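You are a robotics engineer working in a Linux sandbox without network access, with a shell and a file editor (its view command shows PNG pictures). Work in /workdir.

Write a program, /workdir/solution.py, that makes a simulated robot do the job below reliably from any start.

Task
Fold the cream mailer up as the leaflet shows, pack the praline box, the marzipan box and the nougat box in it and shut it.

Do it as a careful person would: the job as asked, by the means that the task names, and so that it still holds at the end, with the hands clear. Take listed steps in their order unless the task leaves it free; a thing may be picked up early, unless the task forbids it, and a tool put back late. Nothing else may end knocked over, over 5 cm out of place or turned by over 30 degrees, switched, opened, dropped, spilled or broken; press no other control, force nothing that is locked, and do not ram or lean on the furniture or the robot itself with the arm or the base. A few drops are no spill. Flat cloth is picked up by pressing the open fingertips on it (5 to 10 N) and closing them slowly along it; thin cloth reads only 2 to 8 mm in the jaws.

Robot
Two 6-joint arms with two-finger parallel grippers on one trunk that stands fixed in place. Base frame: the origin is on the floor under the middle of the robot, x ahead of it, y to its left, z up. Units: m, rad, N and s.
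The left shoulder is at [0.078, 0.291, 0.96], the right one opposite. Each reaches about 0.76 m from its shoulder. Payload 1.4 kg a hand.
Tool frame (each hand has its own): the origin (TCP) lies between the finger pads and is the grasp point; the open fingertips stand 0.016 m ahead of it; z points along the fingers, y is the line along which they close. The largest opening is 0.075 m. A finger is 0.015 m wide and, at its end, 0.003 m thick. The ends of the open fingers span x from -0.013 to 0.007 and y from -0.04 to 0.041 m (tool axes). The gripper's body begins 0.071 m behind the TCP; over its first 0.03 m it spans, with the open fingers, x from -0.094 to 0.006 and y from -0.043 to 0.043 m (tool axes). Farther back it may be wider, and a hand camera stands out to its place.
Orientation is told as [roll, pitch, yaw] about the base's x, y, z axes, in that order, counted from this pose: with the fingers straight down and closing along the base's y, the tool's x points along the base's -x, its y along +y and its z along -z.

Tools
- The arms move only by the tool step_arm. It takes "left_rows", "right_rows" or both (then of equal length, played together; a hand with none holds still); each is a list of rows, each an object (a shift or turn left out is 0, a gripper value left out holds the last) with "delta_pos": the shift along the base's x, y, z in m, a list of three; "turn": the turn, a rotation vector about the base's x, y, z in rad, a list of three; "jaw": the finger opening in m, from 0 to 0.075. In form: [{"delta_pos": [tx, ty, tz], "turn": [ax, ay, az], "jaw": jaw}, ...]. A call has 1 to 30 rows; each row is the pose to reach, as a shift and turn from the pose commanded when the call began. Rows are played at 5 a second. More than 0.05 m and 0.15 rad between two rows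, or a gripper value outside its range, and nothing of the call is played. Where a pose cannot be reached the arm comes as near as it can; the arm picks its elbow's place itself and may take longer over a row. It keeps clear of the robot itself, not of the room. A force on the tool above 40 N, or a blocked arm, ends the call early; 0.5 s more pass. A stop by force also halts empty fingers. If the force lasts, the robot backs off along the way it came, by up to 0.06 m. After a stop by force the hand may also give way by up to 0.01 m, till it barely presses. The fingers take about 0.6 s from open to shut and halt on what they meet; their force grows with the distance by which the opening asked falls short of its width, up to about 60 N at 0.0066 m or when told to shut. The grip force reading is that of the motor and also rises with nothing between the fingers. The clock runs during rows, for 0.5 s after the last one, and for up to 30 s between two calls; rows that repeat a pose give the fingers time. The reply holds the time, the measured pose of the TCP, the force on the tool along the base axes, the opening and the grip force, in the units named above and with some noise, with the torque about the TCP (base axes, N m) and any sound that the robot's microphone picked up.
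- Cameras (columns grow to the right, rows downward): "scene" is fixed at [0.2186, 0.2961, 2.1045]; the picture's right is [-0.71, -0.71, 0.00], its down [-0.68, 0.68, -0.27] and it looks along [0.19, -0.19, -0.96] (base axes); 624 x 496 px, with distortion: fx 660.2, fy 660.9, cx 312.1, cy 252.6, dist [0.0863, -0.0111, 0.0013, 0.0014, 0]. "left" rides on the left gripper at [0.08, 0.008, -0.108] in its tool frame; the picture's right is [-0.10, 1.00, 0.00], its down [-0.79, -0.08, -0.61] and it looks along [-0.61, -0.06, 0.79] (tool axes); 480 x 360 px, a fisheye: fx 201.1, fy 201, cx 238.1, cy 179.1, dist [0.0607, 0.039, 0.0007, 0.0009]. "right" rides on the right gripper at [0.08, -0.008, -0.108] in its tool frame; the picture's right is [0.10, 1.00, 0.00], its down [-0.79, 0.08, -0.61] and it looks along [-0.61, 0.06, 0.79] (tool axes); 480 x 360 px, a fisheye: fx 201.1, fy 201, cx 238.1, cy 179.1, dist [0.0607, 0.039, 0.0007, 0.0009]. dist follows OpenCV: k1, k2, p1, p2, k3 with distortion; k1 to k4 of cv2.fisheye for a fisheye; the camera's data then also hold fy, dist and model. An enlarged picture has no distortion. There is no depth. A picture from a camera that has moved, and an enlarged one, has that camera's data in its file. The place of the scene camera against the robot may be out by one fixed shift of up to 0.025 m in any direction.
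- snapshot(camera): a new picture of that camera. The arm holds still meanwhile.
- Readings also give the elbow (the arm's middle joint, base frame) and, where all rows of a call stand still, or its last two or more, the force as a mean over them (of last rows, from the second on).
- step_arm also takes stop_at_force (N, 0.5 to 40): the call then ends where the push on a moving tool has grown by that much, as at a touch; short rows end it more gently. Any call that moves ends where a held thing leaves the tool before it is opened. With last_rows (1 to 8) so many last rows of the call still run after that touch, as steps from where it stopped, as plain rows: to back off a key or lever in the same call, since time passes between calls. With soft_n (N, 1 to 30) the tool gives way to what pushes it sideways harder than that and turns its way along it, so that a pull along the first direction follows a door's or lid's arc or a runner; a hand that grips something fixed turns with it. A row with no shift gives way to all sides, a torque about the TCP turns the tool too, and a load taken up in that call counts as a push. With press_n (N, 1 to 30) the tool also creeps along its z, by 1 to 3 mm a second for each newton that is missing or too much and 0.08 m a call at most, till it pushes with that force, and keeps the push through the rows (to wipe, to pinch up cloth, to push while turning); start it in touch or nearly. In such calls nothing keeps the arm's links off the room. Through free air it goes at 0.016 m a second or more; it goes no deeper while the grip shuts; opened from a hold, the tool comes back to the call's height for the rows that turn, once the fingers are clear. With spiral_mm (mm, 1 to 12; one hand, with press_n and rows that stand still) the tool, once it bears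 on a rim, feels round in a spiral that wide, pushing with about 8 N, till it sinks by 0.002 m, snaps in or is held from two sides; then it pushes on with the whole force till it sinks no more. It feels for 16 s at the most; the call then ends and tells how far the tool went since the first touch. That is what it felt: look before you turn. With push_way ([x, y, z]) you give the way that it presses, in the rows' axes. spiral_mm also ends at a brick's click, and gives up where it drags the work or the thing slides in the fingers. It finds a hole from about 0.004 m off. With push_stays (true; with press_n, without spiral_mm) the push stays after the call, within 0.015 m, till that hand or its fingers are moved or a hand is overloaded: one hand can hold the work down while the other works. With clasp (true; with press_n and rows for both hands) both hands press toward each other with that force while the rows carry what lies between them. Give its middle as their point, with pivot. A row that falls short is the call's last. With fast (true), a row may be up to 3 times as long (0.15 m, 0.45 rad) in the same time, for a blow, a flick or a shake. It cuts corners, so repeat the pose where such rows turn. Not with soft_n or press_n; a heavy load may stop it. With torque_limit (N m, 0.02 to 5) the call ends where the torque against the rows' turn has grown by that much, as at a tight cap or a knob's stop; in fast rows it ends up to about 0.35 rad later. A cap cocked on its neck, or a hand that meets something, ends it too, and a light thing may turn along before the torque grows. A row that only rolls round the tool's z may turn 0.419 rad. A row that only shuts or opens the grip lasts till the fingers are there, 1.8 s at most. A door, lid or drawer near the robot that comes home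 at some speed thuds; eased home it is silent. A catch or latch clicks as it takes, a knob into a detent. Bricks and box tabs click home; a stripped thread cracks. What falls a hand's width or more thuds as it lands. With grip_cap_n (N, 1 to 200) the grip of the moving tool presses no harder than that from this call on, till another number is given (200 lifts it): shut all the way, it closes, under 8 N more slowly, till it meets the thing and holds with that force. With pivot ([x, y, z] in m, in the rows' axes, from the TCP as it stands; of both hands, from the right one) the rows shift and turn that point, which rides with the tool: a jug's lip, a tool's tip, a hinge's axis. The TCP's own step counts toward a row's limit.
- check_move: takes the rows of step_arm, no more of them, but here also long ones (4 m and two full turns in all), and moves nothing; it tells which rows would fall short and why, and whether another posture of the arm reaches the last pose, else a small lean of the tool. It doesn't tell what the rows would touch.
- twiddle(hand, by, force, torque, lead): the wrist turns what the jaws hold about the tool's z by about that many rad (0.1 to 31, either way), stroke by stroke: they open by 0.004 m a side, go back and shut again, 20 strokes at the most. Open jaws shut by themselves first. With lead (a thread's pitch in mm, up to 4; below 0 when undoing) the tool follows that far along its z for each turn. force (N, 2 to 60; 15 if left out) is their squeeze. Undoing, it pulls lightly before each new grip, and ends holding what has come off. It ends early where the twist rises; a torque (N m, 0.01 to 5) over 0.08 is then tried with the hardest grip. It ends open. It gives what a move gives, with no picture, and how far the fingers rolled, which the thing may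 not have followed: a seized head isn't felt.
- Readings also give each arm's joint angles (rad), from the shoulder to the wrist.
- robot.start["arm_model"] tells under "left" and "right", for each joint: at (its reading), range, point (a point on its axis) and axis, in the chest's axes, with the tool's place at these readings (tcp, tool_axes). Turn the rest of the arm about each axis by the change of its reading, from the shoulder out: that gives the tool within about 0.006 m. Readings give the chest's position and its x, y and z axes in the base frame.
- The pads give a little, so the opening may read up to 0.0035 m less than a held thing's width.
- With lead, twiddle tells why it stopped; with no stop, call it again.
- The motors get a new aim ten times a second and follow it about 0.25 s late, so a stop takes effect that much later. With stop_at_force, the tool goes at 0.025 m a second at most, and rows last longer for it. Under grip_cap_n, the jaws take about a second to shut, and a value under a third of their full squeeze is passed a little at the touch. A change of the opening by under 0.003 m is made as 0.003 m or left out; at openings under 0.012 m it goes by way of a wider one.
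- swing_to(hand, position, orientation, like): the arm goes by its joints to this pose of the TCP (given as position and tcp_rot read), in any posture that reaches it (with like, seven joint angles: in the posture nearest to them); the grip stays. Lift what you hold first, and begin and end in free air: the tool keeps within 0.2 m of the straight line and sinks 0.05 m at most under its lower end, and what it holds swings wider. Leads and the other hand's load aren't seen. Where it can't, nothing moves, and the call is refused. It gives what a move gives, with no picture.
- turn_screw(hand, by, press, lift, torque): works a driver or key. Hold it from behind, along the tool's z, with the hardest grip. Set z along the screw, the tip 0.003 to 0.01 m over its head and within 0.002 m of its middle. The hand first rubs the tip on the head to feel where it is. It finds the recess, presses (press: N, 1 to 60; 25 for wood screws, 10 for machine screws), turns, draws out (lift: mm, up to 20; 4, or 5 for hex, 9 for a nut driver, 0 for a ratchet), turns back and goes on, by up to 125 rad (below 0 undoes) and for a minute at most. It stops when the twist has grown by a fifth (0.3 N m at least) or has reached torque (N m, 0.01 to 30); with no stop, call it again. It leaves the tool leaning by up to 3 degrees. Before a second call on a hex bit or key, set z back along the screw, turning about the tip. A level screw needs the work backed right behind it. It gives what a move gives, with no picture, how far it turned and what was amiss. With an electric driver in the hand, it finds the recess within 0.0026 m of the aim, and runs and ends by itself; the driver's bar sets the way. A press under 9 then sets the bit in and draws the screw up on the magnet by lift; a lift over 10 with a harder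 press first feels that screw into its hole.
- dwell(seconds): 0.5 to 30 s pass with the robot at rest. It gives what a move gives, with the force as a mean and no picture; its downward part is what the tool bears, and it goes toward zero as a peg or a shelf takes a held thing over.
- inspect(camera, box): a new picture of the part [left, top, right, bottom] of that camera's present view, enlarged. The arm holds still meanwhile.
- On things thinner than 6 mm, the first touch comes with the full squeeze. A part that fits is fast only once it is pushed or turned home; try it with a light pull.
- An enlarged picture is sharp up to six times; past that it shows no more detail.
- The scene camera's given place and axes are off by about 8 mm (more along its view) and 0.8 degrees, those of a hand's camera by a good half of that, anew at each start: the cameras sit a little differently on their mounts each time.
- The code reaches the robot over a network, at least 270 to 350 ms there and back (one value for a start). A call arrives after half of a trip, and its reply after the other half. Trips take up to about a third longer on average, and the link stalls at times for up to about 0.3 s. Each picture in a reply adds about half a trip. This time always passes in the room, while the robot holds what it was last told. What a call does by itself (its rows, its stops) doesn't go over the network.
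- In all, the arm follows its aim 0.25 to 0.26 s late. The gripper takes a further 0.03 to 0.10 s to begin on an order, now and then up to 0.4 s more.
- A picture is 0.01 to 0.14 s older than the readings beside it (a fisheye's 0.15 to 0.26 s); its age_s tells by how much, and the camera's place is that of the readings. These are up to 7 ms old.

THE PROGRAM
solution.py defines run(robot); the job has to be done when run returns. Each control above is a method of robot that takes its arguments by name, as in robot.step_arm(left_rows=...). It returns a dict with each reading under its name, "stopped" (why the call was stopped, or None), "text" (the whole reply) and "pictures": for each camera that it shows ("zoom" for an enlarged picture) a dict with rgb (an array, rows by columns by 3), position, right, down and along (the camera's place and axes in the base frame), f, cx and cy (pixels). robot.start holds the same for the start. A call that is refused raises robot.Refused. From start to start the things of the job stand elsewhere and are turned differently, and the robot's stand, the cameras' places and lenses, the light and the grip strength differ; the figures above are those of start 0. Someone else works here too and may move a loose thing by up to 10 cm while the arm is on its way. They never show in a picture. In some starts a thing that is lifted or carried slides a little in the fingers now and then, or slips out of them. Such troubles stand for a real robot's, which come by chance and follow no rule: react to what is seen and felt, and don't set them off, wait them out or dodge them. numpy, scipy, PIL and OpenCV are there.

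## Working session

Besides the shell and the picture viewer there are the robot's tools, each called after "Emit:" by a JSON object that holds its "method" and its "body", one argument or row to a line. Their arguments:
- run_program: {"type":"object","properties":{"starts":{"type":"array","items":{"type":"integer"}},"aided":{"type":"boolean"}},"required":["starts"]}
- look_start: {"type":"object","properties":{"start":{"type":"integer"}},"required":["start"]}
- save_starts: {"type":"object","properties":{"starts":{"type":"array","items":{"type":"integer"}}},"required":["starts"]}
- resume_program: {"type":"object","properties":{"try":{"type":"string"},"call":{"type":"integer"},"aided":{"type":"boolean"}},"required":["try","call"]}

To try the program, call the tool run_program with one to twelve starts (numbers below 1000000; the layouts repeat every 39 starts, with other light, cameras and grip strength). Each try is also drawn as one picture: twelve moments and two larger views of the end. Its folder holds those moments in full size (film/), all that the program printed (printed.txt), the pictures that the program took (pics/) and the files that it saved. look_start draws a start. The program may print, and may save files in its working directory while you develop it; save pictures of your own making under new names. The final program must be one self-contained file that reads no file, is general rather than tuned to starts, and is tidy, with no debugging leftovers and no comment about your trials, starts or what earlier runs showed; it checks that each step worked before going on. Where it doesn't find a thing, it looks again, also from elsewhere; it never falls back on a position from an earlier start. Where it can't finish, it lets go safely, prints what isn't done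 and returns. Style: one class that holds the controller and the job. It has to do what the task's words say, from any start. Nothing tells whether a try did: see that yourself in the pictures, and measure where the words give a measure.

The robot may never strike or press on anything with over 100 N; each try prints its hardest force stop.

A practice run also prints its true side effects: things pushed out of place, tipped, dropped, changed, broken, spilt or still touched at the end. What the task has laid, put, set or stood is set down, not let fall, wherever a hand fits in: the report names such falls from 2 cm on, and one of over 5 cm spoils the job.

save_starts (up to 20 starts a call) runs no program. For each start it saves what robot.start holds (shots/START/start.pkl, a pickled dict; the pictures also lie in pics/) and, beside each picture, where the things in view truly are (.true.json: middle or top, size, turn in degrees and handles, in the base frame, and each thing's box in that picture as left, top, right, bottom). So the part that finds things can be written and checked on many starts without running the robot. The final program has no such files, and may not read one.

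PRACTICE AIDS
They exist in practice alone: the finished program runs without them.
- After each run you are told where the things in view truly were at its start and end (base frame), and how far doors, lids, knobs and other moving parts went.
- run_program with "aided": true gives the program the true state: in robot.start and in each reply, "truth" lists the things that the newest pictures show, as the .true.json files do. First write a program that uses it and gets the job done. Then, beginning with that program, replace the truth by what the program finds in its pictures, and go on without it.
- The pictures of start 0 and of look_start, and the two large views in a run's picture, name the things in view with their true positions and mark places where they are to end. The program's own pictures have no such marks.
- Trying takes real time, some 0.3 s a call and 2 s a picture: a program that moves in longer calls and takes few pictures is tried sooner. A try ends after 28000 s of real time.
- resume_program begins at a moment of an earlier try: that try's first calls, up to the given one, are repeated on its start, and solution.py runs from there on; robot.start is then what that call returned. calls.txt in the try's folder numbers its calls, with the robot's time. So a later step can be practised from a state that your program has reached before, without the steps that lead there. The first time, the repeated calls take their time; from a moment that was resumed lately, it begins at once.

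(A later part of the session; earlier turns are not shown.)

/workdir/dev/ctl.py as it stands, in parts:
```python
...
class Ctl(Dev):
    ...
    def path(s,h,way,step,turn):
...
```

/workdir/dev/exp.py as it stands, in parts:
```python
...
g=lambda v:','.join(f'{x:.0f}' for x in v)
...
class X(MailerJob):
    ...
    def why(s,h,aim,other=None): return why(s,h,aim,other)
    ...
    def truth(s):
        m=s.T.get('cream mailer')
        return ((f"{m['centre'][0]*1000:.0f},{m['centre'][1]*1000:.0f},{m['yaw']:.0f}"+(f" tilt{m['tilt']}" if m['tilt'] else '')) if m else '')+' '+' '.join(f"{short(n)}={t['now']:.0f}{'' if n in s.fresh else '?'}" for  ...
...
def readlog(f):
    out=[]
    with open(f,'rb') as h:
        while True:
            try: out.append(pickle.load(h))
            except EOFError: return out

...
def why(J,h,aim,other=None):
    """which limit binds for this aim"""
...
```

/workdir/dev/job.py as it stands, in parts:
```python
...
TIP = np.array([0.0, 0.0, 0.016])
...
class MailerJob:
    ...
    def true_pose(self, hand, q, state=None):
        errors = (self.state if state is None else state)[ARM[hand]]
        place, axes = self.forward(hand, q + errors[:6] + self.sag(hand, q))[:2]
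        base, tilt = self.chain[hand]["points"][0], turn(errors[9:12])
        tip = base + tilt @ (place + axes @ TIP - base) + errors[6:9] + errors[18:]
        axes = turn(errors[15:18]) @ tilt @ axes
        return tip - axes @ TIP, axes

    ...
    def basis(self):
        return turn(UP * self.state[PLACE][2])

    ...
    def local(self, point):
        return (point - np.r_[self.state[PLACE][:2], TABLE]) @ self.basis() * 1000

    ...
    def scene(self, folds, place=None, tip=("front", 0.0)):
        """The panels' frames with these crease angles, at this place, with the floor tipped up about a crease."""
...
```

```bash
cd /workdir; sed -n 1925,2173p dev/job.py; cat dev/exp.py | head -120
```

```text
    def loose_flaps(self, hand):
        """Those of the lid's flaps that are this hand's to fold and that would not yet go into the box."""
        return [name for name in ["tuck"] * (hand == "left") + [hand + " wing"] if self.fold(name) < FLAPS[name][0]]

    def plan_flaps(self, hand):
        """The panel by which the other hand keeps the lid, its pinch and the lid's angle, and how this hand swings its flaps."""
        other, start, flaps = OTHER[hand], self.scene({}), self.loose_flaps(hand)
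        panels = ["lid"] * (self.fold(other + " wing") < 25) + [name for name in ("tuck", other + " wing") if self.fold(name) > 55 and name not in flaps]

        def plan(held, lid):
            self.set_folds({"lid": lid})
            scenes = [(name, self.scene({name: angle})) for name in flaps for angle in (0, 90, FLAPS[name][1])]
            away = [self.touching(name, self.push_spot(hand, name), self.attitude(0, SIGN[hand] * 50, -20), scene) for name, scene in scenes]
            grasp = self.plan_grip(other, held, start, [scene for _, scene in scenes], [aim["point"] + (HAND - TIP) @ aim["axes"].T for aim in away])
            self.last[other] = dict(q=self.joints_at(other, self.on_panel(held, grasp, self.scene({}))), jaw=0.003)
            turnings = {}
            for name in flaps:
                turnings[name] = self.plan_swing(hand, name, FLAPS[name][1])
                self.set_folds({name: 88})
            return held, grasp, lid, turnings

        for held, lid in product(panels, (-18, -8, 4) if "tuck" in flaps else (min(self.fold("lid"), 0), -20)):
            try:
                return self.suppose([self.state[PLACE].copy()], lambda: plan(held, lid))[1]
            except Setback:
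                continue
        raise Setback(f"the {hand} hand cannot fold the lid's flaps")

    def fold_flaps(self, hand):
        other, (held, grasp, lid, turnings) = OTHER[hand], self.arrange(lambda: self.plan_flaps(hand), self.box_places)
        print('flaps', held, lid, grasp[0] * 1000, grasp[1][:, 2])
        self.pinch(other, held, grasp)
        self.lead(other, self.course({"lid": lid}), 4)
        for name, turning in turnings.items():
            self.swing_flap(hand, name, turning, FLAPS[name][1])
        self.park(hand)
        self.relax(other)
        self.release(other)

    def box_places(self):
        return self.places_near(0.38, 0.09, -90)

    def shut_aims(self, u, heading, lean_u):
        """Aims that straddle the lid's corner, draw it forward, squeeze the tuck in, lower it behind the front wall and press."""
        first, rest, k = self.fold("lid"), self.fold("tuck"), NAMES.index("lid")

        def at(lid, tuck, lean, jaw=None, push=2.0, gap=0.0, up=0.0, **more):
            folds = {"lid": lid, "tuck": tuck}
            scene, axes = self.scene(folds), self.attitude(heading, lean_u, -lean)
            jaw = jaw or 2 * HOOK * cosd(tuck / 2) + 3 * sind(tuck / 2)
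            tip = self.local(scene[0][k] @ (u / 1000, 0.2212 - HOOK / 1000, -HALF_CARD) + scene[1][k]) + (0, gap, up)
            return self.aim(tip, axes, jaw, push * scene[0][k][:, 2] @ self.basis(), at=(0, np.sign(axes[1, 1]) * jaw / 2, 16),
                            scene=scene, touch={"lid": 60, "tuck": 60}, folds=folds, pace=7, **more)

        gap = 7 + HOOK * sind(max(0, -first))
        come = [at(first, rest, 0, 75, 0, gap, up) for up in (70, 0)]
        draw = [at(lid, rest, 0, 75, 2 * min(1, (lid - first) / YIELD)) for lid in np.linspace(max(first, 0), 46, 7)]
        squeeze = [at(46, tuck, tuck / 2 - 44, rows=2) for tuck in np.linspace(rest, 122, 6)]
        lower = [at(lid, 122, lid - 29, push=3) for lid in (51, 56, 61, 66)]
        press = [at(lid, tuck, lean, jaw, 3, rows=3) for lid, tuck, lean, jaw in (
            (67, 106, 26, 42), (69, 102, 12, 62), (75, 97, 0, 72), (82, 93, 0, 72), (90, 90, 0, 72))]
        return come, draw, squeeze, lower, press

    def plan_shut(self):
        found = []
        for hand, u, heading, lean_u in product(HANDS, (10, 30, 45), (90, -90), (0, 8, 16)):
            way = (SIGN[hand] * u, heading, SIGN[hand] * lean_u)
            aims = sum(self.shut_aims(*way), [])[::2]
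            clear = self.bodies(hand, aims)
            if clear:
                found.append((clear[0] - u / 15 - lean_u / 3, hand, way, clear[1], [aim["scene"] for aim in aims[::2]]))
        for _, hand, way, bodies, scenes in sorted(found, key=lambda way: -way[0]):
            try:
                return hand, way, self.find_top(OTHER[hand], 88, 0, scenes, bodies)
            except Setback:
                continue
        raise Setback("the hands find no way to shut the lid")

    def shut(self):
        """Draw the lid forward, squeeze its tuck in behind the front wall and press it down."""
        hand, way, hold = self.arrange(self.plan_shut, self.box_places)
        print('shut', hand, way)
        tuck = self.fold("tuck")
        self.press_top(OTHER[hand], hold, 9)
        self.go_to(hand, self.shut_aims(*way)[0][0])
        self.glance(hand)
        come, draw, squeeze, lower, press = self.shut_aims(*way)
        self.steer(hand, come)
        self.steer(hand, draw, trimmed=True, within=3)
        self.peak(hand, "", draw[-1]["folds"])
        self.move({hand: squeeze + [dict(squeeze[-1], rows=4)]}, trimmed=True, cap=12)
        self.peak(hand, "", squeeze[-1]["folds"])
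        self.let_go(OTHER[hand])
        self.steer(hand, lower, 4, trimmed=True, tries=1, within=4, cap=12)
        self.peak(hand, "", lower[-1]["folds"])
        self.move({hand: press + [dict(press[-1], load=np.r_[-12 * UP, 0, 0, 0], rows=8)]}, trimmed=True)
        self.peak(hand, "", {})
        self.let_go(hand)
        self.set_folds({"tuck": tuck})

    # ---- packing ----

    def pick_aims(self, name, way):
        """Aims that bring the open fingers down on both long sides of a treat box."""
        (centre, yaw, half), (twist, pitch, roll, shift) = self.blocks[name], way
        frame = turn(UP * (yaw + np.radians(twist)))
        axes = frame @ self.attitude(0, roll, -pitch)
        point = centre + frame @ (0, shift / 1000, 0.009 - half[2])
        jaw, scene = 2 * half[0] * abs(cosd(twist)) + 0.03 * abs(sind(twist)) + 0.019, self.scene({})
        return [dict(point=point + 0.7 * back * (UP - 0.5 * axes[:, 2]), axes=axes, at=TIP, jaw=min(jaw, 0.075), scene=scene,
                     touch={name: 50, "board": 14}) for back in (0.085, 0.03, 0)]

    def place_aims(self, name, way, lean):
        """Aims that set a carried treat box down on the mailer's floor, and that take the fingers out again."""
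        width, axes, scene = 2000 * TREATS[name][0], self.attitude(0, lean, -way[1]), self.scene({})
        spot, touch = np.array([SLOT[name], 4.0 + way[3], 11.5 + width / 2 * abs(sind(lean))]), {"floor": 14}
        way_in = [self.aim(spot + (height * sind(lean) / 2, -0.08 * height, height), axes, width, scene=scene, touch=touch) for height in (95, 55, 20, 0)]
        return way_in, [dict(aim, jaw=width / 1000 + 0.005) for aim in way_in[::-1]]

    def plan_pick(self, name):
        """The right hand's grip for a treat box, as square to it as the arm's reach allows."""
        ways = sorted(product((0, 180), (0, 12, -12, 24, -24, 36, -36), (27, 20, 34, 41), (0, 8, -8, 16, -16, 24, -24), (0, 12)),
                      key=lambda way: abs(way[1]) / 8 + abs(way[2] - 27) / 7 + abs(way[3]) / 5 + way[4] / 6)
        for flip, twist, pitch, roll, shift in ways:
            way = (flip + twist, pitch, roll, shift)
            if (pitch < 40 or shift) and self.bodies("right", self.pick_aims(name, way)[::-1]):
                return way
        raise Setback(f"the hand cannot take the {name}")

    def plan_place(self, name, way):
        leans = {lean: self.bodies("right", self.place_aims(name, way, lean)[1]) for lean in range(-18, 19, 3)}
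        leans = {lean: min(found[0], 5) - abs(lean) / 4 for lean, found in leans.items() if found}
        if not leans:
            raise Setback(f"the hand cannot set the {name} down in the mailer")
        return max(leans, key=leans.get)

    def pack(self, name):
        """Take a treat box by its long sides, set it down in the mailer and see that it lies there."""
        self.arrange(lambda: self.plan_place(name, self.plan_pick(name)), self.box_places)
        self.park("left")
        self.find_treat(name)
        if not self.inside(name):
            way, before = self.plan_pick(name), self.blocks[name]
            lean = self.plan_place(name, way)
            print(name, way, lean)
            self.go_to("right", self.pick_aims(name, way)[0])
            if not self.spot_treat(self.snap("right"), name) or self.apart(*(np.r_[box[0][:2], 2 * box[1]] for box in (before, self.blocks[name]))) > 0.04:
                raise Setback(f"the {name} is not where it was")
            self.carry(name, way, lean)
            self.find_treat(name)
        if self.inside(name):
            self.packed.add(name)
            del self.blocks[name]

    def inside(self, name):
        return (np.abs(self.local(self.blocks[name][0])[:2]) < (70, 35)).all()

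    def carry(self, name, way, lean):
        over, near, on = self.pick_aims(name, way)
        self.steer("right", [near, on], 1, within=1.5)
        self.carried, (centre, yaw, half) = name, self.blocks[name]
        self.move({"right": [dict(on, jaw=0.0, rows=9)]}, trimmed=True)
        self.peak("right", "", {})
        try:
            del self.blocks[name]
            self.move({"right": [dict(near, jaw=0.0), dict(over, jaw=0.0)]}, 12)
            self.check_grip(name)
            self.go_to("right", dict(self.place_aims(name, way, lean)[0][0], jaw=0.0))
            self.check_grip(name)
            self.glance("right")
            way_in, way_out = self.place_aims(name, way, lean)
            self.steer("right", [dict(aim, jaw=0.0) for aim in way_in[:3]], 1, within=1.5)
            self.move({"right": [dict(way_in[3], jaw=0.0)]}, 8, True)
            self.peak("right", "", {})
            self.check_grip(name)
            self.carried, centre, yaw = None, np.r_[way_in[3]["point"][:2], TABLE + 2 * HALF_CARD + half[2]], self.state[PLACE][2]
            self.move({"right": [dict(way_out[0], rows=4)] + way_out[1:]}, 10, True)
        finally:
            if self.carried and self.gripping("right"):
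                self.go_to("right", dict(over, jaw=0.0))
                self.steer("right", [dict(near, jaw=0.0), dict(on, jaw=0.0)], 1, tries=0)
                self.move({"right": [dict(on, rows=5), near, over]}, 10, True)
            elif self.carried:
                centre = np.r_[centre[:2], TABLE + half[2]]
            self.carried, self.blocks[name] = None, (centre, yaw, half)

    def check_grip(self, name):
        if abs(self.reading["right_width"] - 2 * TREATS[name][0]) > 0.012:
            raise Setback(f"the {name} is not in the hand")

    # ---- the job ----

    def height_of(self, name):
        """How high a flap's outer edge is above the table, in mm."""
        (rots, shifts), k, (out, reach, middle) = self.frames(), NAMES.index(name), outer_edge(name)
        return self.local(rots[k] @ (middle + reach * out) / 1000 + shifts[k])[2]

    def next_step(self):
        """What is to be done next, by how the mailer was seen to be: its name, its method and what that is given."""
        sides = [side for side in HANDS[::-1] if side + " outer" not in self.latched]
        if len(sides) == 2 and self.fold("back") < 75:
            if self.height_of("right wing") < 34:
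                return "raising the wing", self.raise_wing
            return "raising the back wall", self.raise_back
        if len(sides) == 2 and self.fold("front") < 54:
            return ("creasing the front wall", self.crease_front) if self.fold("front") < 18 else ("raising the front wall", self.push_front)
        for side in sides:
            return f"folding the {side} side", self.fold_side, side
        for name in TREATS:
            if name not in self.packed:
                return f"packing the {name}", self.pack, name
        if self.fold("lid") > 83:
            return None
        for hand in HANDS:
            if self.loose_flaps(hand):
                return f"folding the {self.loose_flaps(hand)[0]}", self.fold_flaps, hand
        return "shutting the lid", self.shut

    def let_go_of_all(self):
        """Draw both hands back along their fingers and up; one that pinches the card opens and goes first."""
        for hand in sorted(HANDS, key=lambda hand: hand not in self.held):
            place, axes = self.true_pose(hand, self.last[hand]["q"])
            tip, jaw = place + axes @ TIP, OPEN if hand in self.held else max(self.last[hand]["jaw"], self.reading[hand + "_width"] + 0.01 * self.gripping(hand))
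            self.held.pop(hand, None)
            back, aside = -0.045 * axes[:, 2], np.array([0, -0.05 * SIGN[hand], 0])
            for step in [0 * back, back, back + 0.06 * UP, back + 0.09 * UP + aside] * bool(tip[2] < TABLE + 0.17):
                try:
                    self.move({hand: [dict(point=tip + step, axes=axes, jaw=min(jaw, 0.075), rows=4)]}, 12)
                except Setback:
                    continue

    def work(self):
        """Take step after step, each checked by a look at what has come of it. Gives what is left undone, if anything."""
        tries = Counter()
        while step := self.next_step():
            doing, method, *given = step
            tries[doing] += 1
            if tries[doing] > MOST_TRIES:
                return doing
            self.note(doing)
            try:
                method(*given)
                self.look()
            except Setback as setback:
                print(f"Setback in {doing}: {setback}.")
                self.let_go_of_all()
                self.look()
        return None
import sys, pickle, time, glob
sys.path.insert(0,'/workdir/dev')
from job import *
import job
np.set_printoptions(precision=1,suppress=True,linewidth=170)
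def short(n): return ''.join(w[0] for w in n.replace('cream mailer','').split()).upper() if n!='cream mailer' else 'M'
def jobname(n): return n.replace('cream mailer ','').replace('wall top','top').replace(' wall','').replace('lid wing','wing').replace(' flap','')
g=lambda v:','.join(f'{x:.0f}' for x in v)
class Proxy:
    def __init__(s,robot,J): s._r=robot; s._J=J; s.start=robot.start; s.Refused=robot.Refused
    def __getattr__(s,name):
        def call(**kw):
            J=s._J; J.calls+=1; r=getattr(s._r,name)(**kw); J.take(r)
            with open('log.pkl','ab') as f: pickle.dump(dict(call=J.calls,name=name,reply={k:v for k,v in r.items() if k!='pictures'},state=J.state.copy(),cov=J.cov.astype(np.float32) if name=='snapshot' else None,lens=J.lens,sent=dict(J.sent),last=dict(J.last),T=dict(J.T),reading={k:v for k,v in J.reading.items() if k not in('pictures','text','truth','arm_model')},tag=J.tag,all={k:v for k,v in J.__dict__.items() if k not in('robot','reading')}|dict(reading={k:v for k,v in J.reading.items() if k!='pictures'})),f)
            return r
        return call
class X(MailerJob):
    dry=False
    def draw(s,*a): pass
    def __init__(s,robot,resume=None):
        s.calls=0; s.T={}; s.tag=''
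        if isinstance(resume,tuple):
            d=glob.glob(f'/workdir/runs/{resume[0]}*')[0]; e=[e for e in readlog(d+'/log.pkl') if e['call']==resume[1]][0]
            s.fill(robot); s.__dict__.update(e['all']); s.robot=Proxy(robot,s)
            if e['name'] not in('snapshot','inspect'): s.reading=e['reply']
            if isinstance(s.blocks,list): s.blocks={'platform':PLATFORM,'leaflet':s.blocks[-1]}; true_blocks(s,s.T)
        elif resume:
            s.fill(robot); s.__dict__.update(pickle.load(open(resume,'rb'))); s.robot=Proxy(robot,s)
        else:
            super().__init__(Proxy(robot,s)); s.take(robot.start)
    def fill(s,robot):
        MailerJob.__init__(s,type('R',(),dict(start=pickle.load(open('/workdir/shots/12/start.pkl','rb')))))
    def true_place(s):
        m=s.T['cream mailer']; return np.r_[m['centre'][:2],np.radians(m['yaw'])]
    quiet=False
    def note(s,doing):
        s.tag=doing; print(f"== #{s.calls} {s.reading['clock']:.0f}s {doing}")
        if doing.startswith(s.until): raise SystemExit
    until=()
    def locate(s,views):
        t=time.process_time(); fit=super().locate(views)
        if s.T and not s.dry:
            m=s.T['cream mailer']; d=s.state[PLACE]-s.true_place(); d[2]=wrapped(d[2])
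            o=[f"{short(n)}{t_['now']:.0f}{s.fold(jobname(n))-t_['now']:+.0f}"+('' if n in s.fresh else '?') for n,t_ in s.T.items() if 'now' in t_ and jobname(n) not in s.latched and max(abs(t_['now']),abs(s.fold(jobname(n))))>4]
            print(f"#{s.calls} {''.join(v['hand'][0] for v in views)} fit{fit*100:.0f} {g(s.true_place()*[1000,1000,57.3])} e{g(d*[1000,1000,57.3])}"+(f" tilt{m['tilt']}" if m['tilt'] else ''),*o)
        elif not s.dry: print(f"#{s.calls} fit{fit*100:.0f} {g(s.state[PLACE]*[1000,1000,57.3])}",*[f'{short(n)}{s.fold(n):.0f}' for n in NAMES if n not in s.latched and abs(s.fold(n))>4])
        return fit
    def why(s,h,aim,other=None): return why(s,h,aim,other)
    def peak(s,h,name,folds): s.show([h],f'peak {g(folds.values())}')
    def take(s,r):
        s.fresh={t['name'] for t in r.get('truth',[])}
        s.T.update({t['name']:t for t in r.get('truth',[])})
    def mark(s,name):
        s.tag=name; d={k:v for k,v in s.__dict__.items() if k!='robot'}; d['reading']={k:v for k,v in s.reading.items() if k!='pictures'}
        pickle.dump(d,open(f'{name}.pkl','wb')); print(f'[{name} call {s.calls}]')
    def truth(s):
        m=s.T.get('cream mailer')
        return ((f"{m['centre'][0]*1000:.0f},{m['centre'][1]*1000:.0f},{m['yaw']:.0f}"+(f" tilt{m['tilt']}" if m['tilt'] else '')) if m else '')+' '+' '.join(f"{short(n)}={t['now']:.0f}{'' if n in s.fresh else '?'}" for n,t in s.T.items() if 'now' in t and abs(t['now'])>1.4)
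    def show(s,hands=HANDS,tag=''):
        L=s.reading; o=f"{tag} {L['clock']:.0f}s"
        for h in hands:
            p,R=s.pose(h); at=s.last[h]['at']; pd,Rd=s.true_pose(h,s.last[h]['q'])
            o+=f" {h[0]}={g(s.local(p+R@at))} e={g((p+R@at-pd-Rd@at)@s.basis()*1000)} r={np.degrees(np.linalg.norm(turn_of(R@Rd.T))):.0f} F={','.join(f'{x:.1f}' for x in s.force(h)@s.basis())} w={L[h+'_width']*1000:.0f}"
        ex=[l for l in L['text'].split('\n') if l and not l.startswith(('left_','right_','left joints','right joints','clock','chest'))]
        print(f'#{s.calls}',o,L['stopped'] or '',ex or '','|',s.truth())
    def go(s,left=None,right=None,tag='',quiet=False,free=False,**kw):
        ways={h:(w if isinstance(w,list) else [w]) for h,w in(('left',left),('right',right)) if w is not None}
        ok=s.travel(ways,**kw) if free else s.move(ways,**kw)
        if not quiet or not ok: s.show(ways,tag)
        return ok
    def st(s,h,aims,tag='',**kw):
        ok=s.steer(h,aims,**kw); s.show([h],tag+f' trim{g(s.trim[h]*1000)}'); return ok
    def use_truth(s):
        for n,t in s.T.items():
            if 'now' in t and n in s.fresh and jobname(n) in NAMES: s.state[FOLD.start+NAMES.index(jobname(n))]=np.radians(t['now']); s.rests[jobname(n)]=s.rests[jobname(n)] if any(CARRIES[NAMES.index(jobname(n)),NAMES.index(v[0])] for v in s.held.values()) else t['now']
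    def zoom(s,p,half):
        if not hasattr(s,'cam'): s.cam={k:v for k,v in s.snap('scene').items() if k not in('rgb','smooth')}
        c=s.cam; P=s.world(np.array(p,float)); u=project(c,P); r=half/1000/np.linalg.norm(P-c['place'])*c['f']
        s.robot.inspect(camera='scene',box=[int(max(0,u[0]-r)),int(max(0,u[1]-r*.8)),int(min(623,u[0]+r)),int(min(495,u[1]+r*.8))])
def base(p,yaw=0,pitch=0,roll=0,**kw):
    return dict(point=np.array(p,float),axes=Rotation.from_euler('zyx',[yaw,pitch,roll],degrees=True).as_matrix()@DOWNWARD,**kw)
def readlog(f):
    out=[]
    with open(f,'rb') as h:
        while True:
            try: out.append(pickle.load(h))
            except EOFError: return out

def desc(J,name,p):
    if not p: return 'NONE'
    h,gr,hold,path=p; o=h[0]
    for f in (path[0],path[-1]):
        a=J.on_panel(name,gr,J.scene(f)); z=-a['axes'][:,2]@J.basis(); o+=f" [{g(f.values())}] up={g(z*100)}"
    return o+f" hold {g(J.local(hold['point'])[:2])} lean {np.degrees(np.arccos(-hold['axes'][2,2])):.0f}"

def why(J,h,aim,other=None):
    """which limit binds for this aim"""
    place=aim['point']-aim['axes']@aim['at']; q,ok=J.joints_for(h,place,aim['axes'],J.chain[h]['rest']); P=J.body(h,q,aim['jaw']); rots,shifts=aim['scene']; touch=aim.get('touch',{})
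    reach=np.r_[(TIP[2]-HAND[:,2])*1000,np.full(len(P)-len(HAND),1e3)]; loc=(P-shifts[:,None])@rots
    gaps=np.hypot(look_up(GAPS,loc,np.arange(len(NAMES))[:,None])/2,loc[...,2]*1000)-5; D={}
    part=lambda i:'arm' if i>=len(HAND) else g(HAND[i]*1000)
    for k,n in enumerate(NAMES):
        x=np.where(reach<touch.get(n,0),99,gaps[k]); D[n+'@'+part(x.argmin())]=x.min()
    x=np.where(reach>=touch.get('table',0),(P[:,2]-TABLE)*1000-4,99); D['table@'+part(x.argmin())]=x.min()
    for i,(c,yaw,half) in J.blocks.items():
        x=np.where(reach<touch.get(i,0),99,(np.abs((P-c)@turn(UP*yaw))-half).max(1)*1000-8); D[f'{i}@'+part(x.argmin())]=x.min()
    lim=J.chain[h]['limits']; x=70*(np.minimum(q-lim[:,0],lim[:,1]-q)-(0.1,0.1,0.2,0.08,0.15,0.08)); D[f'joint{x.argmin()}']=x.min() if ok else -99
    if other is not None: D['other']=other.query(P)[0].min()*1000-22
    return ' '.join(f'{k}={v:.0f}' for k,v in sorted(D.items(),key=lambda x:x[1])[:3])

def true_blocks(J,T):
    for n in TREATS:
        t=T[n]; J.blocks[n]=(np.array(t['centre']),np.radians(t['yaw']),np.array(TREATS[n]))
    t=T['marzipan box']; J.blocks['board']=(np.r_[t['centre'][:2],.725],np.radians(t['yaw']),np.array([.12,.07,.005]))
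```

```bash
cd /workdir; cat dev/o.sh; dev/o.sh 058_start12 2>/dev/null | cut -c1-210 | head -70; sed -n 656,745p dev/job.py
```

```text
#!/bin/bash
# o.sh RUN [from-pattern]: condensed out.txt
for d in /workdir/runs/$1*; do echo "--- $(basename $d)"; sed -n "/${2:-^==}/,\$p" $d/out.txt | sed "s/\['stops so far[^]]*\]//; s/(the readings are from after the stop)//; s/; the commanded pose is now the measured one//; s/  */ /g" | grep -v "peak [0-9]* [0-9]*s r=1[0-9][0-9],1[78]" | cut -c1-${3:-200}; done
--- 058_start12
== #41 90s raising the wing
#50 lr fit94 373,193,-103 e-5,2,-0
wing [ 17. -32.4 93.1] [ 16.5 -52.7 83.4] hold [-50. 181. 4.] 10.000000000000012
#54 r fit98 373,193,-103 e-3,0,-0
#61 peak 85 160s r=82,177,58 e=-34,-4,16 r=6 F=-6.1,1.4,-5.8 w=29 | 373,194,-103 RLW=82
#64 r fit94 373,194,-103 e-4,1,-0 RLW32-2
#68 peak 92 175s r=74,185,52 e=-3,4,8 r=1 F=-1.8,0.1,-0.8 w=32 | 373,194,-103 RLW=95
#74 lr fit93 373,194,-103 e-5,3,-0 RLW49-3
== #74 193s raising the back wall
back 162.0 [109.4 196.6 0. ] [-1. -0.1 0. ] [ -0. -34. 4.]
#78 r fit93 375,194,-103 e-5,-0,-0 RLW49+2
Setback in raising the back wall: the right hand cannot reach [0.5 0. 0.8] [0.4 1.6 0.2 1. 0.9 0.7].
#90 lr fit92 375,194,-103 e-6,3,-0 RLW49-2
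== #90 245s raising the back wall
back 159.45454545454544 [113.1 183.6 0. ] [-1. -0.1 0. ] [ 0. -42. 4.]
#95 r fit86 378,193,-103 e-6,-0,-0 RLW49-1
#102 peak 159,-59,-14,-68,-68 291s r=111,-9,106 e=-1,-1,15 r=4 F=-7.2,0.8,-16.1 w=2 | 374,197,-102 BW=142 RBE=-14 L=-39 RLW=-14
#103 peak 159,-59,-14,-68,-68 294s r=111,-10,105 e=-1,-2,15 r=4 F=-7.4,1.0,-16.2 w=2 | 374,197,-102 BW=143 RBE=-17 L=-39 RLW=-15
#104 peak 159,-59,-14,-68,-68 297s r=111,-10,105 e=-1,-2,14 r=4 F=-6.9,1.0,-15.9 w=2 | 374,197,-102 BW=143 RBE=-18 L=-40 RLW=-15
#111 l fit73 408,201,-90 e-5,1,-0 BW78+7 RBE-8-4 LBE-8-12 L-19-11
crease [420. 200. -92.] 67.5 [-40. -82. 4.] [-38.3 -33.3 86.2]
#115 peak 68 347s r=116,-108,187 e=-1,-2,-3 r=1 F=4.4,-3.7,2.2 w=2 | 376,195,-94 tilt59 FW=58 BW=87 RBE=-8 LBE=-8 L=-18 RLW=-3
#122 lr fit85 408,194,-87 e-4,3,0 FW23-1? BW79+2? RBE-8-1 LBE-8-1 L-19-3
== #122 369s raising the front wall
front [0.3 1. 0. ] 76 112 hold [64. -8. 4.] [ 53.3 -32.3 78.2]
#126 l fit79 410,195,-87 e-4,2,-0 FW23-0 BW79-0 RBE-8-2 LBE-8+0? L-19-1
#128 peak 76 395s l=-31,-74,49 e=-1,-7,-2 r=1 F=0.1,3.7,-0.1 w=32 | 413,195,-89 FW=66 BW=79 RBE=-8 LBE=-8? L=-19 RLW=3
#133 peak 414s l=-31,-28,44 e=-1,6,4 r=2 F=0.4,-0.9,-6.2 w=2 | 416,196,-88 FW=116 BW=76 RBE=-8 LBE=-8 L=-19 RLW=3?
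#140 lr fit83 414,198,-88 e-4,3,1 FW63-3? BW76+1? RBE-8-1 LBE-8-1 L-19-2
== #140 431s folding the right side
#143 l fit72 414,198,-88 e-6,2,1 FW63+4 BW76+0 RBE-8-2 LBE-8-1? L-19-1
#152 lr fit83 416,141,-89 e-4,3,-0 FW65-0? BW75+1? RBE-8-2 LBE-8-1 L-19-1
side [412. 144. -89.1] (-5, -15) [ -51.3 -103.9 0. ] [0.7 0.7 0. ]
#154 l fit70 416,141,-89 e-4,1,-0 FW65+0 BW75-1 RBE-8-1? LBE-8-1 L-19+1
#160 r fit91 417,141,-89 e-4,3,-0 FW88+0 BW75+0 RBE-8-0? LBE-8-2 L-19-1
#162 r fit69 417,141,-89 e-8,8,-0 FW88-0 BW75-0 RBE-8-1? LBE-8-1 L-19+0?
#168 peak 156 526s r=47,-33,36 e=-2,3,0 r=1 F=0.9,-1.3,0.3 w=0 | 417,141,-89 FW=88 RFE=158 BW=75 RBE=-8 LBE=-8 L=-19? RLW=3?
#171 r fit63 417,141,-90 e-6,4,1 FW88-1 RFE88-8? BW75-0 RBE-8-0 LBE-8-1 L-19+0?
#179 peak 156 555s r=75,68,45 e=25,26,6 r=6 F=-9.6,-1.2,-11.2 w=0 | 420,151,-86 FW=88 RFE=88 BW=79 RBE=77 LBE=-8? L=-14 RLW=105
#182 r fit77 418,150,-88 e-6,4,1 FW89+0 RFE88-7 BW82-1 RBE43-1? LBE-8-1 L-22+1 RLW59-61
Setback in folding the right side: the right back ear does not stay in.
#190 lr fit66 422,150,-89 e-4,4,0 FW65+16? RFE88-7 BW80+0? RBE43-2 LBE-8-1 L-21-1 RLW59-61
== #190 581s folding the right side
side [417.5 154.4 -88.8] (-5, -15) [ -26.2 -106. 0. ] [0.8 0.6 0. ]
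#192 l fit51 422,150,-89 e-3,2,-0 FW65+18 RFE88-7 BW80-0 RBE43-3? LBE-8-0 L-21+0 RLW59-61
Setback in folding the right side: the left hand does not have the front.
#202 lr fit72 421,150,-89 e-4,3,0 FW58+23? RFE88-7 BW80+0? RBE43-2 LBE-8-1 L-21-1 RLW59-61
== #202 612s folding the right side
side [417.4 153.3 -88.7] (-5, -15) [ -26.2 -106. 0. ] [0.8 0.6 0. ]
#204 l fit51 421,150,-89 e-4,2,0 FW58+13 RFE88-7 BW80-1 RBE43-3? LBE-8-1 L-21+1 RLW59-61
#212 r fit78 428,151,-89 e-4,2,0 FW86+0 RFE88-6 BW77-0 RBE43-2 LBE-8-1 L-21+0 RLW59-61?
#214 r fit59 428,151,-89 e-5,5,-0 FW86-1 RFE88-8 BW77-1 RBE43-3 LBE-8-1 L-21-3? RLW59-61
#219 peak 156 657s r=51,44,38 e=1,2,-0 r=0 F=-0.4,0.5,-0.2 w=0 | 428,151,-89 FW=87 RFE=88 BW=63 RBE=154 LBE=-8? L=-21 RLW=59
#222 r fit77 428,151,-89 e-3,2,-0 FW87+0 RFE88-5 BW64+1 RBE69-3 LBE-8-1 L-21-1 RLW59-61?
#229 peak 90,88,72 693s r=77,-8,18 e=14,-3,-6 r=3 F=-0.3,0.4,-1.1 w=35 | 426,155,-88 FW=87 RFE=88 BW=66 RBE=69 LBE=-6? L=-21? RLW=59
#235 peak 712s r=125,-34,3 e=44,-26,-64 r=12 F=1.2,-0.7,-4.8 w=0 | 426,155,-88 FW=87 RFE=88 BW=63 RBE=74 LBE=-6 L=-21? RLW=59?
#238 r fit75 426,154,-88 e-3,2,-0 FW87+0 RFE88-5 BW63+0 RBE74-7 LBE-6-2 L-21-1 RLW59-61?
#243 lr fit73 428,156,-89 e-4,4,-0 FW65+18? RFE88-7 BW64+1? RBE74-3 LBE-6-1 L-21-1? RLW59-61
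== #243 733s raising the back wall
Setback in raising the back wall: the hands find no place where they can work on the mailer.
#247 lr fit77 428,156,-89 e-5,4,0 FW65+1? RFE88-3 BW64+0? RBE74-3 LBE-6-1 L-21-0? RLW59-61
LEFT raising the back wall
            maps.append((edge - 0.6 * cv2.blur(edge, (41, 41)) - 0.1) * view["free"])
        return np.array(maps)

    def support(self, views, state, moves=np.zeros((1, 2))):
        """How much the pictures speak for this state, with the mailer shifted by each of these moves."""
        total = 0
        for view in views:
            _, points, _, normal = self.edges_in_sight(view, state, 2)
            ways = np.round(np.arctan2(normal[:, 1], normal[:, 0]) * 9 / np.pi).astype(int) % 18
            total += self.pixel_values(view["maps"], project(view, points + np.c_[moves, 0 * moves[:, 0]][:, None]), ways).sum(1)
        return total

    def search(self, views):
        """Find the place and the loose creases' angles roughly, within what is allowed for them."""
        spread, mean, state = np.sqrt(np.diag(self.cov)), self.state, self.state.copy()

        def around(k, step):
            return mean[k] + step * np.arange(-int(3 * spread[k] / step), int(3 * spread[k] / step) + 1)

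        for size, step, angle in ((3, 0.005, 0.06), (2, 0.003, 0.035)):
            for view in views:
                view["maps"] = self.edge_maps(view, size)
            spots, best = np.array(list(product(around(PLACE.start, step), around(PLACE.start + 1, step)))), -np.inf
            yaws = around(PLACE.stop - 1, angle)
            if size == 2:
                spots, yaws = spots[np.abs(spots - state[PLACE][:2]).max(1) < 0.012], yaws[np.abs(yaws - state[PLACE][2]) < 0.12]
            trial = state.copy()
            for trial[PLACE.stop - 1] in yaws:
                doubt = (((np.c_[spots, np.full(len(spots), trial[PLACE][2])] - mean[PLACE]) / spread[PLACE]) ** 2).sum(1)
                scores = self.support(views, trial, spots - trial[PLACE][:2]) - doubt
                if scores.max() > best:
                    best, state[PLACE] = scores.max(), (*spots[scores.argmax()], trial[PLACE][2])
            for k in FOLD.start + np.flatnonzero(spread[FOLD] > 0.03):
                angles, scores = around(k, angle), []
                for state[k] in angles:
                    scores.append(self.support(views, state)[0] - 0.7 * ((state[k] - mean[k]) / spread[k]) ** 2)
                state[k] = angles[np.argmax(scores)]
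        return state

    def edge_system(self, view, state, match):
        """Distances of the model's edges from the matched ones in pixels, and their derivatives."""
        pick, found, normal, _ = match
        rots, shifts = self.frames(state)
        points = self.edge_points(rots, shifts, view["place"], pick)[0]
        seen = project(view, points)
        slope = np.stack([((project(view, points + d) - seen) * normal).sum(1) for d in np.eye(3) * 1e-5], 1) / 1e-5
        jac = np.zeros((len(pick), len(state)))
        jac[:, PLACE] = np.c_[slope[:, :2], np.cross(points - shifts[0], slope)[:, 2]]
        for k, name in enumerate(NAMES[1:], 1):
            hinge = rots[k] @ np.r_[PANELS[name][1], 0] / 1000 + shifts[k]
            axis = rots[k] @ np.r_[PANELS[name][2], 0]
            jac[:, FOLD.start + k] = np.cross(points - hinge, slope) @ axis * CARRIES[k][EDGE_PANEL[pick]]
        jac[:, ARM[view["hand"]]] = -np.c_[np.cross(points - view["place"], slope), slope] @ view["twists"]
        return ((seen - found) * normal).sum(1), jac

    def camera_twists(self, view, state):
        place, axes = self.camera_pose(view, state)
        moved = [self.camera_pose(view, state + d) for d in np.eye(len(state))[ARM[view["hand"]]] * 1e-4]
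        return np.array([np.r_[cv2.Rodrigues(r @ axes.T)[0].ravel(), p - place] for p, r in moved]).T / 1e-4

    def loosen(self, shift, yaw, folds=np.zeros(len(NAMES))):
        """Allow for what may have moved since the last picture, in mm and degrees."""
        self.cov += np.diag(np.r_[np.zeros(PLACE.start), shift / 1000, shift / 1000, np.radians(np.r_[yaw, folds])] ** 2)

    def track(self, views, reaches=(4, 3, 2, 2), start=None):
        """Refine the whole estimate on these pictures; gives the share of the expected edges that fit."""
        mean, cov = self.state.copy(), self.cov.copy()
        for view in views:
            block = np.arange(len(mean))[ARM[view["hand"]]]
            mean[block[15:]] = cov[block[15:]] = cov[:, block[15:]] = 0
            cov[block, block] += (ARM_SPREAD * np.where(np.arange(21) < 15, 0.02, 1)) ** 2
        state, prior = (mean if start is None else start).copy(), np.linalg.inv(cov)
        for reach in reaches:
            for view in views:
                view["place"], view["axes"] = self.camera_pose(view, state)
                view["twists"] = self.camera_twists(view, state)
            matches, scale = [self.match_edges(view, state, reach) for view in views], max(reach / 4, 0.6)
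            for _ in range(3):
                info, pull, misses = prior.copy(), prior @ (state - mean), []
                for view, match in zip(views, matches):
                    view["place"], view["axes"] = self.camera_pose(view, state)
                    miss, jac = self.edge_system(view, state, match)
                    weight = 1 / (1 + (miss / scale) ** 2) ** 2 / (2.5 * scale) ** 2
                    info += jac.T * weight @ jac
                    pull += jac.T @ (weight * miss)
                    misses.append(miss)
                state -= np.linalg.solve(info, pull)
        self.state, self.cov = state, np.linalg.inv(info)
        return (np.abs(np.concatenate(misses)) < 1).sum() / max(60, sum(match[3] for match in matches))
```

```bash
cd /workdir; sed -n 886,1026p dev/job.py
```

```text
    # ---- keeping clear ----

    def scene(self, folds, place=None, tip=("front", 0.0)):
        """The panels' frames with these crease angles, at this place, with the floor tipped up about a crease."""
        state = self.state.copy()
        state[PLACE] = state[PLACE] if place is None else place
        for name, angle in folds.items():
            state[FOLD][NAMES.index(name)] = np.radians(angle)
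        (rots, shifts), k = self.frames(state), NAMES.index(tip[0])
        hinge, rot = rots[0] @ HINGES[k] + shifts[0], turn(-np.radians(tip[1]) * rots[0] @ AXES[k])
        return rot @ rots, hinge + (shifts - hinge) @ rot.T

    def body(self, hand, q, jaw):
        """Points on the hand and the forearm, and round the wrist those that only the other arm has to keep off."""
        place, axes = self.true_pose(hand, q)
        joints = self.forward(hand, q)[2]
        centres = np.r_[np.linspace(joints[2], joints[3], 6), joints[4:]]
        return np.r_[place + (HAND + jaw * HAND_SIDE) @ axes.T, (centres[:, None] + 0.042 * BALL).reshape(-1, 3),
                     joints[4] + 0.058 * BALL.repeat(2, 0)]

    def obstacle(self, hand):
        return cKDTree(self.body(hand, self.last[hand]["q"], self.last[hand]["jaw"]))

    def room(self, points, scene, touch, other, least=-np.inf):
        """The least spare distance in mm, up to a roomy one. touch tells, by panel, how much of the fingers may meet it."""
        (rots, shifts), reach = scene, FROM_TIP[:len(points)]
        spare = min(ROOMY, (points[reach >= touch.get("table", 0), 2].min() - TABLE) * 1000 - 4)
        if other is not None and spare >= least:
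            spare = min(spare, other.query(points[::2], eps=0.1, distance_upper_bound=(22 + ROOMY) / 1000)[0].min() * 1000 - 22)
        if spare < least:
            return spare
        heights = points @ rots[:, :, 2].T - (shifts * rots[:, :, 2]).sum(1)
        near, panel = np.nonzero((np.abs(heights) < (5 + ROOMY) / 1000) & (reach[:, None] >= [touch.get(name, 0) for name in NAMES]))
        local = np.einsum("ni,nij->nj", points[near] - shifts[panel], rots[panel])
        spare = np.hypot(look_up(GAPS, local, panel) / 2, local[:, 2] * 1000).min(initial=spare + 5) - 5
        low, high = points.min(0) - 0.025, points.max(0) + 0.025
        for name, (centre, yaw, half) in self.blocks.items():
            extent = np.abs(frame := turn(UP * yaw)) @ half
            if (centre + extent > low).all() and (centre - extent < high).all():
                beyond = np.abs(frame.T @ (points[reach >= touch.get(name, 0)] - centre).T) - half[:, None]
                spare = min(spare, beyond.max(0).min() * 1000 - (3 if name in TREATS else 8))
        return spare

    def slack(self, hand, q):
        """How far the joints are from their stops, on a scale like that of the room."""
        limits = self.chain[hand]["limits"]
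        stops = np.minimum(q - limits[:, 0], limits[:, 1] - q) - (0.1, 0.1, 0.2, 0.08, 0.15, 0.08)
        return min(70 * stops.min(), self.own_room(hand, q))

    def own_room(self, hand, q):
        """The spare distance in mm between the hand and its own upper arm."""
        if q[2] < 2.1:
            return ROOMY
        place, axes, joints, _ = self.forward(hand, q)
        upper = np.r_[np.linspace(joints[0] - 0.05 * UP, joints[1], 5), np.linspace(joints[1], joints[2], 10)]
        return cKDTree(upper).query(place + HAND[::3] @ axes.T)[0].min() * 1000 - 54

    def rehearse(self, hand, aims, other=None, least=0.0):
        """The spare room at each aim, up to the first that cannot be taken, and the arm's points there."""
        q, spares, bodies, least, before = self.chain[hand]["rest"], [], [], max(least, 0), None
        for aim in aims:
            place = aim["point"] - aim["axes"] @ aim["at"]
            glove = place + (HAND + aim["jaw"] * HAND_SIDE) @ aim["axes"].T
            if aim["axes"][2, 2] > 0.35 or self.room(glove, aim["scene"], aim.get("touch", {}), other, least) < least:
                break
            q, possible = self.joints_for(hand, place, aim["axes"], q)
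            if not possible or self.slack(hand, q) < 0:
                break
            points = self.body(hand, q, aim["jaw"])
            steps = [points]
            if aim["scene"] is before:
                steps += list(np.linspace(bodies[-1], points, 2 + int(np.abs(points - bodies[-1]).max() / 0.011))[1:-1])
            spare, before = min(self.room(step, aim["scene"], aim.get("touch", {}), other) for step in steps), aim["scene"]
            if spare < 0:
                break
            spares.append(min(spare, self.slack(hand, q)))
            bodies.append(points)
        return spares, bodies

    def go_to(self, hand, aim):
        """Bring the hand to the aim through free air, by the shortest way that is clear."""
        def detours(axes):
            return [np.zeros(3), 0.06 * UP, -0.06 * axes[:, 2], 0.13 * UP, 0.08 * UP - 0.09 * axes[:, 2]]

        place, axes = self.true_pose(hand, self.last[hand]["q"])
        scene, other, best = self.scene({}), self.obstacle(OTHER[hand]), (np.inf, [dict(aim, swing=True)])
        middle = (place + aim["point"]) / 2
        vias = [None] + [np.array([middle[0] + x, middle[1] - SIGN[hand] * y, TABLE + z]) for x, y, z in VIAS]
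        for via, (rise, fall) in product(vias, sorted(product(detours(axes), detours(aim["axes"])), key=np.linalg.norm)):
            if best[0] < 3 or via is not None and np.linalg.norm([rise, fall]) > 0.1:
                continue
            way = [dict(point=place + axes @ TIP + rise)] * bool(rise.any())
            way += [] if via is None else [dict(point=via, axes=self.leant(hand, via), swing=True)]
            way += [dict(aim, point=aim["point"] + fall, swing=True)] + [aim] * bool(fall.any())
            try:
                rows = self.plan(hand, way, 30)
            except Setback:
                continue
            joints, cost = np.concatenate([np.linspace(a["q"], b["q"], 3)[1:] for a, b in zip(rows, rows[1:])]), 0.01 * len(rows)
            for i, q in enumerate(joints):
                wanted = min(1.5 * i, 1.5 * (len(joints) - 1 - i), 9)
                room = self.room(self.body(hand, q, rows[1 + i // 2]["jaw"]), scene, aim.get("touch", {}) if wanted < 9 else {}, other)
                cost += max(0, wanted - min(room, self.own_room(hand, q)))
                if cost > best[0]:
                    break
            else:
                best = (cost, way)
        if best[0] > 40: print('  tight way', hand, round(best[0], 0))
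        self.travel({hand: best[1]})

    def get_to(self, hand, aim):
        """Go to the aim if there is one; gives whether the hand has come there."""
        try:
            if aim:
                self.go_to(hand, aim)
        except Setback:
            return False
        return bool(aim)

    def vantage(self, hand, target, far, ahead, aside, spin=0):
        """An aim from which the open hand looks at the target from so far off, back and outward by about these angles, or None."""
        across, scene = unit(np.cross(target - self.chain[hand]["points"][0], UP)), self.scene({})
        for lean, squint in sorted(product((0, 8, -8, 16, -16, 24, -24, 32, 40), (0, 12, 24, 34)), key=lambda way: np.hypot(way[0], way[1] / 2)):
            line, axes = (turn(across * np.radians(lean)) @ turn(np.radians([SIGN[hand] * angle, -ahead, 0]))
                          @ turn(UP * np.radians(SIGN[hand] * spin)) @ DOWNWARD for angle in (aside, max(aside - squint, 0)))
            aim = dict(point=target - far * line[:, 2], axes=axes, at=TIP, jaw=0.075, scene=scene)
            if aim["point"][2] > TABLE + 0.08 and sum(self.rehearse(hand, [aim], self.obstacle(OTHER[hand]))[0]) > 8:
                return aim
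        return None

    def park(self, hand, first=0):
        """Stand off to the hand's own side, with the camera on the mailer."""
        rots, shifts = self.scene({})
        middle = ((rots[EDGE_PANEL] @ EDGE_POINT[..., None])[..., 0] + shifts[EDGE_PANEL]).mean(0)
        for way in (PARKS * 2)[first:]:
            if self.get_to(hand, self.vantage(hand, middle, *way)):
                return
        raise Setback(f"the {hand} hand finds no place to look from")

    # ---- keeping track of things ----
```

```bash
cd /workdir; sed -n 1,60p dev/replay.py; cat > /tmp/t1.py <<'E'
import sys; sys.path.insert(0,'/workdir/dev')
from exp import *
import replay
L=readlog(glob.glob('/workdir/runs/058_start12*')[0]+'/log.pkl')
for e in L:
    if 170<=e['call']<=179 and e['name']=='step_arm':
        J=X.__new__(X); J.__dict__.update(e['all']); J.reading=e['reply']
        p,R=J.true_pose('right',J.last['right']['q']); Rl=J.basis().T@R
        aim=dict(point=p+R@TIP,axes=R,at=TIP,jaw=0.0,scene=J.scene({}),touch={'right back ear':24})
        print(e['call'],g(J.local(aim['point'])),'up',g(-100*Rl[:,2]),'cam',g(100*Rl[:,0]),why(J,'right',aim),J.truth())
E
python3 /tmp/t1.py
```

```text
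import sys,json; sys.path.insert(0,'/workdir/dev')
from exp import *
from PIL import Image
def load(run):
    """log entries; snapshots get 'pic' (dict) and 'file'"""
    d=glob.glob(f'/workdir/runs/{run}*')[0]; L=readlog(d+'/log.pkl'); files=[f for f in sorted(glob.glob(d+'/pics/*.png')) if not f.split('/')[-1].startswith('000')]
    shots=[e for e in L if e['name'] in('snapshot','inspect')]; files=files[len(files)-len(shots):]
    for e,f in zip(shots,files):
        e['file']=f; e['cam']=f[:-4].split('_')[-1]
    return d,L
def picture(e):
    p=json.load(open(e['file'][:-4]+'.json')); p['rgb']=np.array(Image.open(e['file']).convert('RGB')); return p
def job_at(d,e,cls=MailerJob):
    J=cls.__new__(cls); J.__dict__.update(e['all'] if 'all' in e else pickle.load(open(sorted(glob.glob(d+'/*.pkl')+glob.glob('/workdir/runs/*_'+d.split('_')[-1]+'/*.pkl'),key=lambda f:'log.pkl' in f)[0],'rb')))
    J.state=e['state'].copy(); J.lens=e['lens']; J.last=e['last']; J.reading=e['reading']; J.T=e['T']; J.blocks=J.blocks if isinstance(J.blocks,dict) else {}
    if e['cov'] is not None: J.cov=e['cov'].astype(float)
    return J
def overlay(J,v,scale=2,box=None,title='',state=None,extra=()):
    im=cv2.resize(v['rgb'],None,fx=scale,fy=scale,interpolation=cv2.INTER_CUBIC); rots,shifts=J.frames(state)
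    pts=J.edges_in_sight(v,J.state if state is None else state)[1]
    if 'free' in v: im=np.uint8(im*(.6+.4*cv2.resize(v['free'],im.shape[1::-1]))[...,None])
    def dot(P,c):
        for x,y in (project(v,P)+.5)*scale-.5:
            if 0<=x<im.shape[1] and 0<=y<im.shape[0]: cv2.circle(im,(int(x*16),int(y*16)),14,c,-1,cv2.LINE_AA,4)
    dot(pts,(255,0,0))
    if v.get('hand'):
        h=v['hand']; R=v['axes']@J.lens[h][1].T; p=v['place']-R@J.lens[h][0]; w=v['jaw']*500
        F=np.array([(6.5,s*(w+np.interp(z,(-40,-11,16),(18.6,6.6,1.9))),z) for s in(1,-1) for z in range(16,-41,-4)])/1000; dot(p+F@R.T,(0,255,0))
    for P,c in extra: dot(P,c)
    if box: im=im[box[1]*scale:box[3]*scale,box[0]*scale:box[2]*scale]
    im=np.ascontiguousarray(im); cv2.putText(im,title,(4,14),0,.5,(255,255,0),1,cv2.LINE_AA); return im
def sheet(ims,cols,w=None):
    if w: ims=[cv2.resize(i,(w,int(i.shape[0]*w/i.shape[1])),interpolation=cv2.INTER_AREA) for i in ims]
    H=max(i.shape[0] for i in ims); W=max(i.shape[1] for i in ims); o=np.zeros((H*-(-len(ims)//cols),W*cols,3),np.uint8)
    for k,i in enumerate(ims): o[k//cols*H:k//cols*H+i.shape[0],k%cols*W:k%cols*W+i.shape[1]]=i
    Image.fromarray(o).save('/tmp/m.png')
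170 162,94,43 up 91,0,41 cam 20,-87,-46 praline box@-23,-46,-72=16 board@6,-46,-60=17 marzipan box@-23,-46,-72=20 417,141,-90 FW=88 RFE=88? BW=75 RBE=-8 LBE=-8 L=-19? RLW=3
172 122,94,25 up 91,0,41 cam 20,-87,-46 table@103,-22,-97=2 board@-9,-46,-60=5 praline box@-52,-46,-60=6 417,141,-90 FW=88 RFE=88? BW=75 RBE=-8 LBE=-8 L=-19? RLW=3
173 125,52,36 up 91,0,41 cam 20,-87,-46 right back ear@-2,6,-8=8 table@103,-22,-97=14 right wing@-49,15,-32=20 417,141,-90 FW=88 RFE=88 BW=75? RBE=13 LBE=-8 L=-19? RLW=3
174 103,27,43 up 88,-5,47 cam 21,-85,-48 right wing@-92,0,-53=9 right back ear@-2,6,-8=13 right front ear@6,2,16=22 416,141,-90 FW=88 RFE=88 BW=94 RBE=33 LBE=-8 L=-19? RLW=3
175 75,24,44 up 60,-41,69 cam 27,-71,-65 right front ear@6,0,-15=11 right back ear@-28,-6,-8=12 right wing@-96,-46,-60=28 418,143,-89 FW=88 RFE=88 BW=93 RBE=53 LBE=-8? L=-21 RLW=61
176 50,42,39 up 44,-59,68 cam 31,-61,-73 right back ear@-28,-6,-8=11 back@-7,-2,16=13 lid@-22,-5,-1=18 420,151,-86 FW=88 RFE=88 BW=81 RBE=77 LBE=-8? L=-14 RLW=107
177 50,42,39 up 44,-59,68 cam 31,-61,-73 right back ear@-28,-6,-8=11 back@-7,-2,16=13 lid@-22,-5,-1=18 420,151,-86 FW=88 RFE=88 BW=80 RBE=77 LBE=-8? L=-14 RLW=107
178 50,42,39 up 44,-59,68 cam 31,-61,-73 right back ear@-28,-6,-8=11 back@-7,-2,16=13 lid@-22,-5,-1=18 420,151,-86 FW=88 RFE=88 BW=79 RBE=77 LBE=-8? L=-14 RLW=106
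179 50,42,39 up 44,-59,68 cam 31,-61,-73 right back ear@-28,-6,-8=11 back@-7,-2,16=13 lid@-22,-5,-1=18 420,151,-86 FW=88 RFE=88 BW=79 RBE=77 LBE=-8? L=-14 RLW=105
```

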